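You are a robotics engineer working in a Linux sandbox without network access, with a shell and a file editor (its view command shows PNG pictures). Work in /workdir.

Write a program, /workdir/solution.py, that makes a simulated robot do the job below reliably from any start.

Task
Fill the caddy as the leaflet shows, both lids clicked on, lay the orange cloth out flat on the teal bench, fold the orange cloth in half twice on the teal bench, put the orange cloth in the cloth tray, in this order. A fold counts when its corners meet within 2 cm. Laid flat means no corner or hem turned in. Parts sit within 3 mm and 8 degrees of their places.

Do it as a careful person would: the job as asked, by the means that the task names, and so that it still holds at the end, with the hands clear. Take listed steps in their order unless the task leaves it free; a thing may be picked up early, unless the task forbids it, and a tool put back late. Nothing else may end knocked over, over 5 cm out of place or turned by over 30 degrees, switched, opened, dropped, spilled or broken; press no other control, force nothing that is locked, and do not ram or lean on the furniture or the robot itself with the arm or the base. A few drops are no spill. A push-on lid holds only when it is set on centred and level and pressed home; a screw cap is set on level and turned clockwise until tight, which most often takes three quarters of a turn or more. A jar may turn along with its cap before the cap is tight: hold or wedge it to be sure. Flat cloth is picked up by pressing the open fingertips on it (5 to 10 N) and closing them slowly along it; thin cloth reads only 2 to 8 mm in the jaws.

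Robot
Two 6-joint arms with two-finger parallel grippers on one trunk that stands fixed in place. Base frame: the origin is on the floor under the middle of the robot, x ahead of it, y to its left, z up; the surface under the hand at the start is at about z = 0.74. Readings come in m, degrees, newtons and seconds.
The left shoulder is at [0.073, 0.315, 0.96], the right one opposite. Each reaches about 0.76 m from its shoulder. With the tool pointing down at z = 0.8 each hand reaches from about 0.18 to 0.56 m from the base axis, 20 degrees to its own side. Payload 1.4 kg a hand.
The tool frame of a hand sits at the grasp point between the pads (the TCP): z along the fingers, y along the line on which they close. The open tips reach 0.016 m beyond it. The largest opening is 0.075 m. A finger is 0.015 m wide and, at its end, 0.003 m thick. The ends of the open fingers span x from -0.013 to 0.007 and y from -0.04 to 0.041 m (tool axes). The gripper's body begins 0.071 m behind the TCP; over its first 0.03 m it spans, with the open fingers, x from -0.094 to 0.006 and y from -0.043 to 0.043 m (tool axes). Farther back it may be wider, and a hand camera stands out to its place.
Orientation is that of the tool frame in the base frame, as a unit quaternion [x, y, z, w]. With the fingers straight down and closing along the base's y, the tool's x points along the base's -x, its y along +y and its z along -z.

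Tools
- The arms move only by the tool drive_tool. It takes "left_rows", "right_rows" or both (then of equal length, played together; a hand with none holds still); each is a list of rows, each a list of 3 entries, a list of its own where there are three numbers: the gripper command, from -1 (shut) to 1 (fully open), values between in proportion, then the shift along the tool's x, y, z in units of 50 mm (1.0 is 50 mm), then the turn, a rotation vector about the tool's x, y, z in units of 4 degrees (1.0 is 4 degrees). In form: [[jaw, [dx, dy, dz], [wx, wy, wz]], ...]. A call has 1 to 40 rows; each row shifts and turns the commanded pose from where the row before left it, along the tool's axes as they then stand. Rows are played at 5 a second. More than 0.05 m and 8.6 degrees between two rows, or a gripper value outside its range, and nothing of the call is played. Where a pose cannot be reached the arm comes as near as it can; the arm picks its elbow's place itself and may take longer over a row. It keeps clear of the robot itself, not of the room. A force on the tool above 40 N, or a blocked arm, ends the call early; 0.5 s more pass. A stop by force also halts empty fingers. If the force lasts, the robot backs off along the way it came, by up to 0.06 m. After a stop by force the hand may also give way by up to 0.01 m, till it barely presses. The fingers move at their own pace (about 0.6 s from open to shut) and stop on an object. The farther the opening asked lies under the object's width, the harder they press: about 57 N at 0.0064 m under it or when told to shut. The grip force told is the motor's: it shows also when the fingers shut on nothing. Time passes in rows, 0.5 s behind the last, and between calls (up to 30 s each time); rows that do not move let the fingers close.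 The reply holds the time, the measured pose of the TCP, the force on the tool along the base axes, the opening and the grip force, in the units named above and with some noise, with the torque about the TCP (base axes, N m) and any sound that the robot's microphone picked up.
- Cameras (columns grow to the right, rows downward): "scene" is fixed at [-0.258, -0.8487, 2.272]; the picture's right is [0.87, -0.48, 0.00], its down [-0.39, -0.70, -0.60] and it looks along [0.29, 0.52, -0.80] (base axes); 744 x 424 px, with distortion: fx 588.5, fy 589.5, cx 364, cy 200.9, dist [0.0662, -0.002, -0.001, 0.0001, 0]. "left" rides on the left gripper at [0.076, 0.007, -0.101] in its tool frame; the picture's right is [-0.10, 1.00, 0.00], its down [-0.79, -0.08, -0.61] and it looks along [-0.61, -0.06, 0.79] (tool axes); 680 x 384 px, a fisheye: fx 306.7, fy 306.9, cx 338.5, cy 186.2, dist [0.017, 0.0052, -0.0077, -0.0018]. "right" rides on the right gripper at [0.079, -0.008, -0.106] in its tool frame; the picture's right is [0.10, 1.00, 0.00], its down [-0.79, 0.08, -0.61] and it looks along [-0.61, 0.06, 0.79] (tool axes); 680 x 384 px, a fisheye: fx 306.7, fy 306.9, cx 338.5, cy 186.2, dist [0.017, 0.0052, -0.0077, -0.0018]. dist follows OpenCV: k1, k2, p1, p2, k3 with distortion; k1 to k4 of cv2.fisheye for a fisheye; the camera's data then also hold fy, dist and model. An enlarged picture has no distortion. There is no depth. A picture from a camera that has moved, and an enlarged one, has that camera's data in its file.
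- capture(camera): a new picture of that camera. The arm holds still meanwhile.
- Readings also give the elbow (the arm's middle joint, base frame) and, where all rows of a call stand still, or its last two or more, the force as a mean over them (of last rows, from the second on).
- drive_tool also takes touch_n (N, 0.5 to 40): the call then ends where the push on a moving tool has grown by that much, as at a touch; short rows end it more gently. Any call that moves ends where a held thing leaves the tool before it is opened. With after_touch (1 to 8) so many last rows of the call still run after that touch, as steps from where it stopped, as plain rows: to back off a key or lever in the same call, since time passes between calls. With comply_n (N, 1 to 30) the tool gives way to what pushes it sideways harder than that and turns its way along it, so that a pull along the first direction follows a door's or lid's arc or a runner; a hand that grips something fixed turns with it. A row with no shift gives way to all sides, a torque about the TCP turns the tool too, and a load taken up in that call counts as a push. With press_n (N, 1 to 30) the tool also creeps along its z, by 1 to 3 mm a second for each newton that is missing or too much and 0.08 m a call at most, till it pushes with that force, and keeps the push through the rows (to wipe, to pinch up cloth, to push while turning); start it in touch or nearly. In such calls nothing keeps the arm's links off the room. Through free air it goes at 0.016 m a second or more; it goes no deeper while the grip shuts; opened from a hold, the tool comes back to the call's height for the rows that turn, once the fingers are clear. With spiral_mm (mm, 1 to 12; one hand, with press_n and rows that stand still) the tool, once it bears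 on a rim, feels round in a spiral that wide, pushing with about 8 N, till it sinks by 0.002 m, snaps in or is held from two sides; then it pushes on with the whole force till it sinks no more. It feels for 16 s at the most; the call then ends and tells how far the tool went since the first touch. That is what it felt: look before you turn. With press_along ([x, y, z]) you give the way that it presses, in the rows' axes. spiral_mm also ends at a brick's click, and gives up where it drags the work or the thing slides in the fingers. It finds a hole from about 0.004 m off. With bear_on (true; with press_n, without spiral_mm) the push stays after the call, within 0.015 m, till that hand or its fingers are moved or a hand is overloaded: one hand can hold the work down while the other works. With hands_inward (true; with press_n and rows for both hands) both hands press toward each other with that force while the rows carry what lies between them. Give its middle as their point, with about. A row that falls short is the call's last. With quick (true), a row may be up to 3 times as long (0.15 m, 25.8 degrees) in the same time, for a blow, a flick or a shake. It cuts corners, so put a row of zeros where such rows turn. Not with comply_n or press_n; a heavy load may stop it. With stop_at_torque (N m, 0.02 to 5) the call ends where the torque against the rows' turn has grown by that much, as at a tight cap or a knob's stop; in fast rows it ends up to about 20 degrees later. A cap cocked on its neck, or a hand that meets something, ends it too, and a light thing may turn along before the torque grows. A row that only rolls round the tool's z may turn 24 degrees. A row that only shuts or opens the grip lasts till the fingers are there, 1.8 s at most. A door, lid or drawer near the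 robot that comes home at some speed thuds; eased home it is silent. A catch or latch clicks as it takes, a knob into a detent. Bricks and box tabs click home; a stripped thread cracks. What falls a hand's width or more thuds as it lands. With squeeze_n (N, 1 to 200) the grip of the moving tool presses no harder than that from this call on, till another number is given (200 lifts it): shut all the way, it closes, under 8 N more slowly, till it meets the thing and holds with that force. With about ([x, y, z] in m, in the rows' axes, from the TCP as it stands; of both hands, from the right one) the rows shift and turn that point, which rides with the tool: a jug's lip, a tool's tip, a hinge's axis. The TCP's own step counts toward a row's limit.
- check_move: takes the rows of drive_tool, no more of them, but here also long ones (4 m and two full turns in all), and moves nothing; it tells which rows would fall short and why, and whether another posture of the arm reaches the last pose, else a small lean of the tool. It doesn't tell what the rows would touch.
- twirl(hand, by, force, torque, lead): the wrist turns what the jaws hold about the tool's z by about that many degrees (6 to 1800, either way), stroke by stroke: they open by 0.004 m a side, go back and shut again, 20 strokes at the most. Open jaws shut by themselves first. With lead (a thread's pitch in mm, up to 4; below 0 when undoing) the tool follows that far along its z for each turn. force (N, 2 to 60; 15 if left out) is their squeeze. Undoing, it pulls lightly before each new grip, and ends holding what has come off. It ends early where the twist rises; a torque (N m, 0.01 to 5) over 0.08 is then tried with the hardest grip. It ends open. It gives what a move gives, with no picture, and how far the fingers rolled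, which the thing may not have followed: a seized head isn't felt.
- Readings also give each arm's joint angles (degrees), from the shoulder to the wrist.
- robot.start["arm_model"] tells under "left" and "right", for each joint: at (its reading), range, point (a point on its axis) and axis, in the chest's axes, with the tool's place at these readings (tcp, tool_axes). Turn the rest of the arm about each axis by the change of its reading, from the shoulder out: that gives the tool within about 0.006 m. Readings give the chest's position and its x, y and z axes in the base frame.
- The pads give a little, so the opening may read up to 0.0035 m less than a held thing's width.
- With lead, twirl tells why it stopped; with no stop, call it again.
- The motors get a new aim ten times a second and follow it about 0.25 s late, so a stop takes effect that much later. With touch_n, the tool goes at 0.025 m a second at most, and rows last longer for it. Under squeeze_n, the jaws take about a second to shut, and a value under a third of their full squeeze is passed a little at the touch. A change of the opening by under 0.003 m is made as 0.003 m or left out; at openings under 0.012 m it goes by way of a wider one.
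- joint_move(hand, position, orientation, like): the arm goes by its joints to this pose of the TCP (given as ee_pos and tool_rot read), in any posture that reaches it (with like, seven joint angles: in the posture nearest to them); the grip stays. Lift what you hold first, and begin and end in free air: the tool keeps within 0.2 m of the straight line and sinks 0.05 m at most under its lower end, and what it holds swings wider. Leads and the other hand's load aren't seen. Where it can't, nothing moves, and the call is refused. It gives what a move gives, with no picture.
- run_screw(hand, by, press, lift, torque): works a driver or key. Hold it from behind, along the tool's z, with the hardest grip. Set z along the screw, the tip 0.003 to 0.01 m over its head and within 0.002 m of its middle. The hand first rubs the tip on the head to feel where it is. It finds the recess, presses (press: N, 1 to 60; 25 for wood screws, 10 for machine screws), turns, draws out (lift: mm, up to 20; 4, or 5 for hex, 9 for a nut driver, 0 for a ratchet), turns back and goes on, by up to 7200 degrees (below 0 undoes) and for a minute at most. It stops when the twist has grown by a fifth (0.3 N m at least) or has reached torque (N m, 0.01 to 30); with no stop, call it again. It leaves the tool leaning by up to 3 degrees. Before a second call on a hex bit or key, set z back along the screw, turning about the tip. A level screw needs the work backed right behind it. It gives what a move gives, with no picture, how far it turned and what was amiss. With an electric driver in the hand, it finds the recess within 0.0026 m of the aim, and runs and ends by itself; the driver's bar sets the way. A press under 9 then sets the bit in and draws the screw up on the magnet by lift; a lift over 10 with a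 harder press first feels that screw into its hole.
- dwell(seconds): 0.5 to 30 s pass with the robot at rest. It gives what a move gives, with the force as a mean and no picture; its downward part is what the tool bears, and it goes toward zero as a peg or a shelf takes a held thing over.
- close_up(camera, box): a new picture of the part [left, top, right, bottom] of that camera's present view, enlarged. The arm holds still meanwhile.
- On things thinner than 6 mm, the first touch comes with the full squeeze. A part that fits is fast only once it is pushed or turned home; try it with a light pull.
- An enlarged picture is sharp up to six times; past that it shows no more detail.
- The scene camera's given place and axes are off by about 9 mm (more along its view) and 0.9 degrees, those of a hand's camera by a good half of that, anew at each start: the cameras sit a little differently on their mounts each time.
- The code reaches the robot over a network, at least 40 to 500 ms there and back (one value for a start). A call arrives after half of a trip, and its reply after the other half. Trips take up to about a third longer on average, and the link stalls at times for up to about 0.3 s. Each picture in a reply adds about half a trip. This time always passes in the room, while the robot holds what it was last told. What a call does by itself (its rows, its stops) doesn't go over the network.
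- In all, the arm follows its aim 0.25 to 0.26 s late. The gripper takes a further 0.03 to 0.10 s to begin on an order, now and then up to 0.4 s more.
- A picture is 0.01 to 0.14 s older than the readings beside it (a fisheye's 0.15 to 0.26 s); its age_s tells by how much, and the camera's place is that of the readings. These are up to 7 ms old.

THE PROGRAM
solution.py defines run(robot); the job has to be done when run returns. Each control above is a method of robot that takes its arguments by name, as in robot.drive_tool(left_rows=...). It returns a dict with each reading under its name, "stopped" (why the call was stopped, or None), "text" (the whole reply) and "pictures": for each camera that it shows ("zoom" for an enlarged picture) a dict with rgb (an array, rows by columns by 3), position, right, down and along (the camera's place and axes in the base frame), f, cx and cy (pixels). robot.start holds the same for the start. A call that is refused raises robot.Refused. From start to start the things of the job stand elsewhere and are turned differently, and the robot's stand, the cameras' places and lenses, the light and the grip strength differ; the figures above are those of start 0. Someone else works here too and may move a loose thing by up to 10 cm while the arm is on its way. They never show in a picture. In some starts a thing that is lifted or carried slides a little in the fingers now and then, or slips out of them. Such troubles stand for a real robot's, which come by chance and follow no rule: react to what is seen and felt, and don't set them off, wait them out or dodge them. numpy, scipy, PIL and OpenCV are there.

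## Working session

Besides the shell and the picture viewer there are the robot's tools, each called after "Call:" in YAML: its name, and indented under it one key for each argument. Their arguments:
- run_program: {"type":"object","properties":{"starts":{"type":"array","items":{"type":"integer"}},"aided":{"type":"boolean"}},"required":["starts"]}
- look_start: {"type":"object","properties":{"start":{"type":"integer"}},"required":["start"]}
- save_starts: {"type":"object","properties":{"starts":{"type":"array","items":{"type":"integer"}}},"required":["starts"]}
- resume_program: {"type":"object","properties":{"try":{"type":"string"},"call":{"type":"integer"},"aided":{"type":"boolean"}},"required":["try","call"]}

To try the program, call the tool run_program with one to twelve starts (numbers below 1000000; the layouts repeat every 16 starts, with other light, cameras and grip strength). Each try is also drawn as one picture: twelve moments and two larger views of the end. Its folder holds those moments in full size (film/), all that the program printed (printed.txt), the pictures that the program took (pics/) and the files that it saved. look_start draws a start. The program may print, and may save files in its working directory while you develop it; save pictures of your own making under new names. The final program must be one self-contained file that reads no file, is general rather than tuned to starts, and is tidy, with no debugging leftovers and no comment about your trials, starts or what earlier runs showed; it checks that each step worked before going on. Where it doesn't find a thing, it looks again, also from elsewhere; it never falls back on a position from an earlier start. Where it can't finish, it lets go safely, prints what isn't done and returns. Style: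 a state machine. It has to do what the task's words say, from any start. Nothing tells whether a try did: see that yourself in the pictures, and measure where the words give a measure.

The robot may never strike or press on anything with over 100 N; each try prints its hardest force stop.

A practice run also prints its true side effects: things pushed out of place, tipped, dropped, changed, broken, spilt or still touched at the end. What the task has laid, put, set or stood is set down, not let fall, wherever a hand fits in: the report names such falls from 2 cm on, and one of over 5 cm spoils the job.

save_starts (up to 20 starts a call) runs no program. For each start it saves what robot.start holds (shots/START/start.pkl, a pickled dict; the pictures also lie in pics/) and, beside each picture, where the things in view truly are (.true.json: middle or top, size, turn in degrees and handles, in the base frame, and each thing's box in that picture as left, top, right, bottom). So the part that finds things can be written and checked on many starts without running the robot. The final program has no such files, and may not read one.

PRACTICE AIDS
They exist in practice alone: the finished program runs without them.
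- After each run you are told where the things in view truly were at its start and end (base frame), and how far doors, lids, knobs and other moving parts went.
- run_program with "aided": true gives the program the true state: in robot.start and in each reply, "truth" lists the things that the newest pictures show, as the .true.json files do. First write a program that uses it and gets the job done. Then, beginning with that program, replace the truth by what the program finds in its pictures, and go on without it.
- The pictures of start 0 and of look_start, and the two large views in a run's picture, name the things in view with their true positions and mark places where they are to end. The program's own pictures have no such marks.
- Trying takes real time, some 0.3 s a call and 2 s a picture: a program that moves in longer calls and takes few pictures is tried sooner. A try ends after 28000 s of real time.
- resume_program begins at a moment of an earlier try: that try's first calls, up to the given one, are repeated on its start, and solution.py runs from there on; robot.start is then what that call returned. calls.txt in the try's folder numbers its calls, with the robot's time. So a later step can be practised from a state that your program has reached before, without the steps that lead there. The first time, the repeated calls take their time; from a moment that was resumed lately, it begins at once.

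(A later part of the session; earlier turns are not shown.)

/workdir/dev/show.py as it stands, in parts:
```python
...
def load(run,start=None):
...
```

```bash
cd /workdir; cat src/x3.py dev/fake.py dev/seen.py dev/show.py dev/lib.py
```

```text
CLOTH=.28
ZONE=Plan((0.14,-0.55),(0.8,0.5),0.002)
SIDEWAYS=vec(0,1,0)
TRIES=sorted(itertools.product(range(-90,91,10),range(-12,85,4)),key=lambda t:np.hypot(t[0],1.3*t[1])+(30 if t[1]<0 else 0))
def layout(robot):
    c=np.array([t for t in robot.start['truth'] if t['name']=='orange cloth'][0]['own_corners'])
    return int(np.argmin([np.abs(np.array([t for t in _js(s) if t['name']=='orange cloth'][0]['own_corners'])-c).sum() for s in range(16)]))
def _js(s):
    import json; return json.load(open(f'/workdir/shots/{s}/pics/000_scene.true.json'))['things']
def site(m):
    return vec(np.clip(m.survey.pose_of('caddy').p[0]-.05,.41,.43),m.survey.pose_of('tray').p[1]+.30,BENCH_Z)
def fences(tips):
    if len(tips)<2: return dict.fromkeys(tips)
    (a,p),(b,q)=sorted(tips.items(),key=lambda t:t[0].name); n=unit(unit((p-q)*[1,1,0])+SIDEWAYS*.7)
    return {a:((p+q)/2,n),b:((p+q)/2,-n)}
def hold(arm,tip,yaw,lean=0,fence=None,sag=0.):
    for dy,dl in TRIES:
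        g=tipped(tip,yaw+dy,lean+dl)
        if arm.comfortable(g,fence,sag): return g
    raise Trouble(f'no stance {arm.name} {tip}')
def sweep(m,ways,step=.015,**o):
    knots={a:np.array([vec(*stance(a)[:2])]+[vec(*w) for w in way]) for a,way in ways.items()}
    out={a:[] for a in ways}
    for i in range(len(next(iter(ways.values())))):
        n=int(max(norm(k[i+1,:3]-k[i,:3]) for k in knots.values())/.04)+1
        for f in np.arange(1,n+1)/n:
            at={a:k[i]+(k[i+1]-k[i])*f for a,k in knots.items()}; fence=fences({a:r[:3] for a,r in at.items()})
            for a,r in at.items(): out[a].append(a.joints_for(hold(a,r[:3],r[3],0,fence[a])))
    ok=m.through(out,step,**o)
    if not ok: say('sweep cut',m.reply['stopped'],re.findall(r'out of reach.*',m.reply['text']))
    return ok
def pinch(m,pts,opening=.05,force=6,rows=10):
    fence=fences({a:vec(p[:2],BENCH_Z) for a,(p,_) in pts.items()})
    goals={a:hold(a,vec(p[:2],BENCH_Z+.001),yaw,0,fence[a],.03) for a,(p,yaw) in pts.items()}
    st={a:stance(a,g) for a,g in goals.items()}
    m.travel({a:hold(a,st[a][0]+UP*.08,*st[a][1:],fence[a]) for a,g in goals.items()},height=.84,jaws=opening)
    m.straight(goals,.01,rest=1); m.settle(goals,.002,2)
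    ok=m.push({a:-UP*force for a in goals},[opening]*4+list(np.linspace(opening,0,rows+1)[1:])+[0]*2)
    if not ok: say('cut',m.reply['stopped'],re.findall(r'out of reach.*',m.reply['text']),[a.width for a in goals]); m.push({a:-UP*force for a in goals},[0]*5)
    for a,g in goals.items(): say(' pinch',a.name,m.calls,'%.0f %.0f'%st[a][1:],'w %.1f'%(a.width*1e3),'miss',((a.pose.p-g.p)*1e3).round())
def stance(arm,pose=None):
    pose=pose or arm.pose; R=pose.R; yaw=heading(cross(R[:,1],UP)); lean=np.degrees(np.arctan2(R[:,2]@towards(yaw),-R[2,2]))
    return to_world(pose,vec(.006*np.clip(lean/10,0,1),0,TIP)),yaw,lean
def tipped(p,yaw,lean):
    R=pointing(yaw,lean); return Pose(p-R@vec(.006*np.clip(lean/10,0,1),0,TIP),R)
def watch(m,arm,target):
    s=np.sign(arm.chain.base[1]); b=m.bearing(arm,target)
    for lean,dist,yaw in itertools.product((5,10,15,20,25,30),(.44,.40),(-s*55,-s*70,-s*40)):
        g=m.viewing(arm,target,pointing(yaw,lean),dist,down=24)
        if arm.comfortable(g,(target,SIDEWAYS*s)): return g
    raise Trouble('no view')
def see(m,target,tag=''):
    m.travel({a:watch(m,a,target) for a in (m.left,m.right)},height=.88,rest=1,jaws=OPEN)
    P=[m.look(a) for a in (m.left,m.right)]
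    if 'FAKE' in globals():
        q=site(m)+.14*np.array([[1,1,0],[1,-1,0],[-1,-1,0],[-1,1,0.]]) if tag!='heap' else corners(m)*[1,1,0]+UP*.74
        if tag=='folded': q[:2,0]-=.14
        return np.vstack([np.linspace(q[i],q[i-1],100) for i in range(4)])[:,:2],q
    orange=np.max([ZONE.view(p,p.colour('orange'),BENCH_Z+.002) for p in P],0)>.5
    bare=np.max([ZONE.view(p,p.colour('teal')|p.colour('blue'),BENCH_Z+.002) for p in P],0)>.5
    mask=np.uint8(orange&~bare)
    c=max(cv2.findContours(mask,cv2.RETR_EXTERNAL,cv2.CHAIN_APPROX_NONE)[0],key=cv2.contourArea)
    outline=ZONE.place(c[:,0,::-1]); hull=ZONE.place(cv2.convexHull(c)[:,0,::-1])
    idx=np.array(list(itertools.combinations(range(len(hull)),4))); q=hull[idx]
    d1,d2=q[:,2]-q[:,0],q[:,3]-q[:,1]; quad=q[np.abs(d1[:,0]*d2[:,1]-d1[:,1]*d2[:,0]).argmax()]
    area=cv2.contourArea(c)*ZONE.cell**2
    log('see',m.calls,tag,outline,quad,corners(m)); tell(m,tag); say('  area %.2f'%(area/CLOTH**2),'sides',(norm(quad-np.roll(quad,1,0))*1e3).round())
    return outline,np.column_stack([quad,[BENCH_Z]*4])
def inward(outline,c,r=.04):
    near=outline[norm(outline-c[:2])<r]; return unit(vec(near.mean(0)-c[:2],0))
def pair(quad,side):
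    o=np.argsort(quad[:,0]*side)[2:]; return sorted(quad[o],key=lambda p:-p[1])
def tips(m): return [stance(a)[0] for a in (m.left,m.right)]
def spread(m,outline,quad,side,turn_in=40):
    L,R=m.left,m.right; s=site(m); a,b=pair(quad,side); yaws=(-turn_in,turn_in)
    pinch(m,{arm:(c+inward(outline,c)*.018,y) for arm,c,y in zip((L,R),(a,b),yaws)})
    ta,tb=tips(m); half=norm(ta-tb)/2; Y=SIDEWAYS
    def both(*ws): return {arm:[(p+Y*h*k,y) for p,h in ws] for arm,k,y in zip((L,R),(1,-1),yaws)}
    top=vec(s[:2],1.05)
    sweep(m,{L:[(ta+UP*.05,yaws[0]),(top+Y*half,yaws[0])],R:[(tb+UP*.05,yaws[1]),(top-Y*half,yaws[1])]},.02); rec=[]
    while half<.132:
        half=min(half+.008,.132); sweep(m,both((top,half)),.02,rest=1); ta,tb=tips(m)
        rec.append('%.0f/%.0f %.0f %.0f'%(half*1e3,norm(ta-tb)*500,L.force[1],R.force[1]))
        if half-norm(ta-tb)/2>.005: break
    half=norm(ta-tb)/2-.003; say('  half',rec)
    X=vec(side,0,0)
    sweep(m,both((vec(s[:2],1.03)-X*.13,half),(vec(s[:2],.985)-X*.13,half),(vec(s[:2],.80)+X*.07,half),(vec(s[:2],.748)+X*.13,half)),.015,rest=1)
    say('  laid',L.width,R.width); release(m,(L,R))
def release(m,arms,opening=.045):
    m.play({a:[(a.told,opening)]*3 for a in arms})
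    sweep(m,{a:[(stance(a)[0]+UP*.06,stance(a)[1])] for a in arms},.015)
def arc(t,e,y,h): return [((t+e)/2+(t-e)/2*np.cos(a)+UP*(h*np.sin(a)+.012*a/np.pi),y) for a in np.linspace(0,np.pi,9)[1:]]
def fold1(m,outline,quad,turn_in,inside,opening,side):
    L,R=m.left,m.right; far,near=pair(quad,side),pair(quad,-side); yaws=(-turn_in,turn_in); mid=quad.mean(0)
    pinch(m,{arm:(c+unit(mid-c)*inside,y) for arm,c,y in zip((L,R),far,yaws)},opening,6,10)
    ways={arm:arc(stance(arm)[0],n+unit(mid-n)*inside,y,.10) for arm,n,y in zip((L,R),near,yaws)}
    sweep(m,ways,.012,rest=1); say('  ends',[(w[-1][0]*1e3).round().tolist() for w in ways.values()])
    for a in (L,R): m.look(a)
    tell(m,'held'); release(m,(L,R))
def work(robot):
    if 'FAKE' in globals(): k=FAKE; m=restore('/workdir/runs/018_start%d/'%k+CK[k])
    elif robot.start['time_s']>1: k=[k for k in CK if abs(restore('/workdir/runs/018_start%d/'%k+CK[k]).left.chain.forward(restore('/workdir/runs/018_start%d/'%k+CK[k]).left.q).p-robot.start['left_ee_pos']).max()<.002][0]; m=restore('/workdir/runs/018_start%d/'%k+CK[k])
    else: k=layout(robot); m=Hands(robot); m.calibrate(); checkpoint(m); m.truth={**{t['name']:t for t in robot.start['truth'] if 'centre' in t},**m.truth}
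    o,q=see(m,site(m),'heap'); spread(m,o,q,-1); checkpoint(m)
    o,q=see(m,site(m),'one'); spread(m,o,q,1,10); checkpoint(m)
    o,q=see(m,site(m),'two'); checkpoint(m)
    fold1(m,o,q,*{0:(0,.018,.05,1),2:(40,.018,.05,1),4:(40,.018,.05,-1),8:(0,.018,.05,-1),12:(40,.012,.04,1),15:(40,.012,.04,-1)}[k]); checkpoint(m)
    see(m,site(m),'folded')
import glob as _g
CK={k:_g.glob('/workdir/runs/018_start%d/ck*.pkl'%k)[0].split('/')[-1] for k in (0,2,4,8,12,15)}
"""kinematic dry run: python3 fake.py RUN_START CALL"""
import sys,pickle,os,numpy as np,copy
from scipy.spatial.transform import Rotation as Ro
G={'__name__':'sol','FAKE':int(os.environ.get('K',0))}; exec(compile(open('/workdir/solution.py').read(),'solution.py','exec'),G)
class Fake:
    class Refused(Exception): pass
    def __init__(s,run,call):
        LOG=pickle.load(open(f'/workdir/runs/{run}/log.pkl','rb')); C=[e for e in LOG if e[0]=='call' and e[1]<=call]
        st=pickle.load(open('/workdir/shots/%d/start.pkl'%(int(run.split('start')[1])%16),'rb'))
        s.start={**st,**[e[4] for e in C if 'left_ee_pos' in e[4]][-1]}; s.start['pictures']=st['pictures']; s.t=0; s.n=0
        s.arms={n:G['Arm'](n,st) for n in ('left','right')}
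        for a in s.arms.values(): a.read(s.start); a.told=a.chain.forward(a.q)
        s.truth=[t for e in C for t in e[4].get('truth',[])]
    def reply(s,**k):
        s.n+=1; r={'time_s':s.t,'stopped':None,'text':'','pictures':{},'truth':s.truth}
        for n,a in s.arms.items():
            p=a.chain.forward(a.q); q=np.zeros(7); q[G['JOINTS']]=np.degrees(a.q)
            r.update({n+'_ee_pos':p.p,n+'_tool_rot':Ro.from_matrix(p.R).as_quat(),n+'_joint angles':q,n+'_width':max(a.jaw,.002),n+'_finger_force':0,n+'_force':np.zeros(3),n+'_torque':np.zeros(3)})
        r.update(k); return r
    def drive_tool(s,**k):
        for n,a in s.arms.items():
            rows=k.get(n+'_rows') or []
            for j,d,w in rows:
                a.told=G['Pose'](a.told.p+a.told.R@np.array(d)*.05,a.told.R@G['turn'](np.radians(w)*4)); a.jaw=(j+1)/2*.075
                q=a.chain.inverse(a.told,-.01)
                if q is None: print('UNREACHABLE',s.n,n,a.told.p)
                else: a.q=a.q+np.sign(q-a.q)*np.maximum(np.abs(q-a.q)-a.drag[1],0)
            if rows: dt=len(rows)*.2
        s.t+=dt+.8; return s.reply()
    def joint_move(s,hand,position,orientation,like=None):
        a=s.arms[hand]; a.told=G['Pose'](np.array(position),Ro.from_quat(orientation).as_matrix()); return s.reply()
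    def dwell(s,seconds): s.t+=seconds; return s.reply()
    def pic(s,camera):
        d=dict(s.start['pictures'][camera])
        if camera in s.arms:
            a=s.arms[camera]; t=a.chain.forward(a.q); R=t.R@a.mount.R
            d.update(position=t.p+t.R@a.mount.p,right=R[:,0],down=R[:,1],along=R[:,2])
        return d
    def capture(s,camera): return s.reply(pictures={camera:s.pic(camera)})
    def close_up(s,camera,box): return s.reply(pictures={'zoom':s.pic(camera)})
os.makedirs('/tmp/fake',exist_ok=True); os.chdir('/tmp/fake')
r=Fake(sys.argv[1],int(sys.argv[2])); G['run'](r); print('calls',r.n,'t %.0f'%r.t)
if len(sys.argv)>3: print(open('say.txt').read())
from show import *
import sys
run=int(sys.argv[1]); rows=[]
for d in sorted(glob.glob('/workdir/runs/%03d_start*'%run),key=lambda s:int(s.split('start')[1])):
    s=d.split('start')[1]
    if len(sys.argv)>3 and s not in sys.argv[3].split(','): continue
    LOG,calls,P=load(run,s); row=[]
    for e in LOG:
        if e[0]=='see':
            n=e[1]; c=(e[4].min(0)+e[4].max(0))/2; pl=Plan(c-.19,c+.19,.38/int(sys.argv[2])); ps=[P[k] for k in (n-1,n) if k in P]
            ims=[p.read(p.rgb,pl.pixels(p,.742)) for p in ps]; w=[p.read(p.clear,pl.pixels(p,.742))>.99 for p in ps]
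            im=np.uint8(np.where(w[-1][...,None],ims[-1],ims[0]))[...,::-1].copy()
            for u in pl.index(e[4]): cv2.drawMarker(im,(int(u[1]),int(u[0])),(0,0,0),cv2.MARKER_TILTED_CROSS,7)
            for i,q in enumerate(e[5]): u=pl.index(q); cv2.circle(im,(int(u[1]),int(u[0])),3,[(255,0,0),(0,255,0),(0,0,255),(255,255,255)][i],1)
            im=im[::-1,::-1][:int(sys.argv[2]),:int(sys.argv[2])].copy(); cv2.putText(im,f'{s} {e[2]} {n}',(3,14),0,.5,(0,255,255),1); row.append(im)
    rows.append(row)
W=int(sys.argv[2]); m=max(map(len,rows)); rows=[np.hstack(r+[np.zeros((W,W,3),np.uint8)]*(m-len(r))) for r in rows]
out=np.vstack(rows)
if m<=4 and len(rows)>3: out=np.hstack([np.vstack(h+[np.zeros_like(rows[0])]*((len(rows)+1)//2-len(h))) for h in (rows[:(len(rows)+1)//2],rows[(len(rows)+1)//2:])])
cv2.imwrite('/workdir/v/a.png',out)
from lib import *
def load(run,start=None):
    d=glob.glob('/workdir/runs/%03d_start%s'%(run,'*' if start is None else start))[0]
    LOG=pickle.load(open(d+'/log.pkl','rb')); calls={e[1]:e for e in LOG if e[0]=='call'}; P={}
    for e in LOG:
        if e[0]=='look':
            r=calls[e[1]][4]; p=Picture(list(r['pictures'].values())[0]); p.pose=Pose(*e[3]); p.tool=Pose(*e[4]); p.opening=e[5]; p.state=e[6]; p.hand=e[2]; p.truth={t['name']:t for t in r.get('truth',[])}
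            p.unmasked=p.clear.copy()
            for pts in finger_points(p.opening,.002):
                for part in (pts[:18],pts[9:]): p.hide(to_world(p.tool,part))
            p.hide(to_world(p.tool, block([-0.1, -0.06, -0.13], [0.007, 0.06, -0.061], 6)))
            P[e[1]]=p
    return LOG,calls,P
if __name__=='__main__':
    LOG,calls,P=load(int(sys.argv[1]),sys.argv[2]); ims=[]
    for n,p in P.items():
        im=bgr(p); im[p.clear==0]//=2; sv=Survey([]); sv.state=p.state
        for name in FIXTURES:
            po=sv.pose_of(name); dots(im,p.project(placed(po,box_outline(FIXTURES[name],to_local(po,p.pose.p))).points),(0,0,255))
        cv2.putText(im,str(n),(5,28),0,1,(0,255,255),2); ims.append(im)
    sheet(ims,4,450)
import glob,pickle,sys,time
for f in sorted(glob.glob('/workdir/src/p[0-9]_*.py')): exec(compile(open(f).read(),f,'exec'))
np.set_printoptions(precision=2,suppress=True,linewidth=190)
from sheet import sheet
def tr(T,name): return [t for t in T if t['name']==name][-1]
def bgr(p,k=1): return cv2.resize(p.rgb[...,::-1],None,fx=k,fy=k,interpolation=cv2.INTER_CUBIC)
def dots(im,px,c=(0,255,0),k=1,r=1):
    for u in px:
        if np.abs(u).max()<1e4: cv2.circle(im,(int(((u[0]+.5)*k-.5)*8),int(((u[1]+.5)*k-.5)*8)),r*8,c,-1,cv2.LINE_AA,3)
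```

View /workdir/start0/pics/000_scene.png

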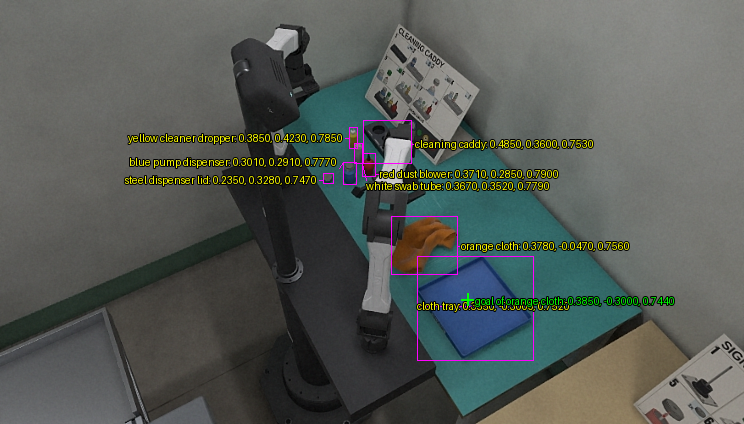

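```bash
cd /workdir; python3 - <<'E'
import json
T=json.load(open('shots/0/pics/000_scene.true.json'))
print(T.keys())
for t in T['things']: print({k:v for k,v in t.items() if k!='box'})
E
cat dev/sheet.py; ls runs | tr '\n' ' '; du -sh runs; df -h . | tail -1; nproc
```

```text
dict_keys(['time_s', 'things'])
{'name': 'blue pump dispenser', 'centre': [0.301, 0.291, 0.777], 'size': [0.044, 0.044, 0.075], 'yaw': 115.0, 'tilt': 0, 'foot_top_z': [0.74, 0.815]}
{'name': 'white swab tube', 'centre': [0.367, 0.352, 0.779], 'size': [0.026, 0.026, 0.079], 'yaw': 116.0, 'tilt': 0, 'foot_top_z': [0.74, 0.819]}
{'name': 'yellow cleaner dropper', 'centre': [0.385, 0.423, 0.785], 'size': [0.03, 0.03, 0.09], 'yaw': -160.0, 'tilt': 0, 'foot_top_z': [0.74, 0.83]}
{'name': 'red dust blower', 'centre': [0.371, 0.285, 0.79], 'size': [0.042, 0.042, 0.1], 'yaw': 88.0, 'tilt': 0, 'foot_top_z': [0.74, 0.84]}
{'name': 'steel dispenser lid', 'centre': [0.235, 0.328, 0.747], 'size': [0.034, 0.034, 0.015], 'yaw': -95.0, 'tilt': 0, 'foot_top_z': [0.74, 0.755]}
{'name': 'green tube lid', 'centre': [0.36, 0.19, 0.747], 'size': [0.027, 0.027, 0.015], 'yaw': -172.0, 'tilt': 0, 'foot_top_z': [0.74, 0.755]}
{'name': 'orange cloth', 'centre': [0.378, -0.047, 0.756], 'corners': [[0.438, 0.027, 0.743], [0.263, 0.033, 0.743], [0.265, -0.105, 0.749], [0.478, -0.084, 0.759]], 'top_z': 0.797, 'own_corners': [[0.403, -0.012, 0.741], [0.451, -0.062, 0.741], [0.28, -0.117, 0.741], [0.263, 0.033, 0.743]], 'lies_open': 0.31}
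{'name': 'teal bench', 'top': [0.49, 0.1, 0.74], 'size': [1.26, 0.59], 'yaw': -90.0}
{'name': 'cloth tray', 'top': [0.385, -0.3, 0.744], 'size': [0.223, 0.223], 'yaw': -90.0}
{'name': 'cleaning caddy', 'centre': [0.485, 0.36, 0.753], 'size': [0.21, 0.074, 0.026], 'yaw': -90.0, 'tilt': 0, 'foot_top_z': [0.74, 0.766]}
{'name': 'cloth tray', 'centre': [0.385, -0.3, 0.752], 'size': [0.235, 0.235, 0.025], 'yaw': -90.0, 'tilt': 0, 'foot_top_z': [0.74, 0.765]}
import sys,pickle,cv2,numpy as np,glob
def sheet(ims,cols,w,out='/workdir/v/a.png'):
    t=[]
    hh=max(int(i.shape[0]*w/i.shape[1]) for i in ims)
    for i in ims:
        i=cv2.resize(i,(w,int(i.shape[0]*w/i.shape[1])),interpolation=cv2.INTER_AREA); t.append(cv2.copyMakeBorder(i,0,hh-i.shape[0],0,0,0))
    while len(t)%cols: t.append(t[0]*0)
    cv2.imwrite(out,np.vstack([np.hstack(t[i:i+cols]) for i in range(0,len(t),cols)]))
if __name__=='__main__':
    run=glob.glob('/workdir/runs/%03d_*'%int(sys.argv[1]))[0]; cols=int(sys.argv[2]); w=int(sys.argv[3])
    fs=[f for f in sorted(glob.glob(run+'/pics/*.png')) if not f.split('/')[-1].startswith('000')]
    if len(sys.argv)>4: fs=eval(sys.argv[4],{'fs':fs,'n':lambda f:int(f.split('/')[-1].split('_')[0])})
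    ims=[]
    for f in fs:
        i=cv2.imread(f); cv2.putText(i,f.split('/')[-1][:-4],(5,28),0,1,(0,255,255),2); ims.append(i)
    sheet(ims,cols,w)
002_start3 003_start3 004_start4 005_start0 005_start13 005_start2 005_start9 006_start3 007_start3 008_start3 009_start0 009_start13 009_start2 009_start4 010_start2 010_start4 011_start2 012_start2 013_start2 014_start2 015_start2 016_start2 017_start2 018_start0 018_start12 018_start15 018_start2 018_start4 018_start8 019_start4 020_start4 021_start0 021_start12 021_start15 021_start2 021_start4 021_start8 831M	runs
/dev/vda        252G  2.5G   79G   3% /
2
```

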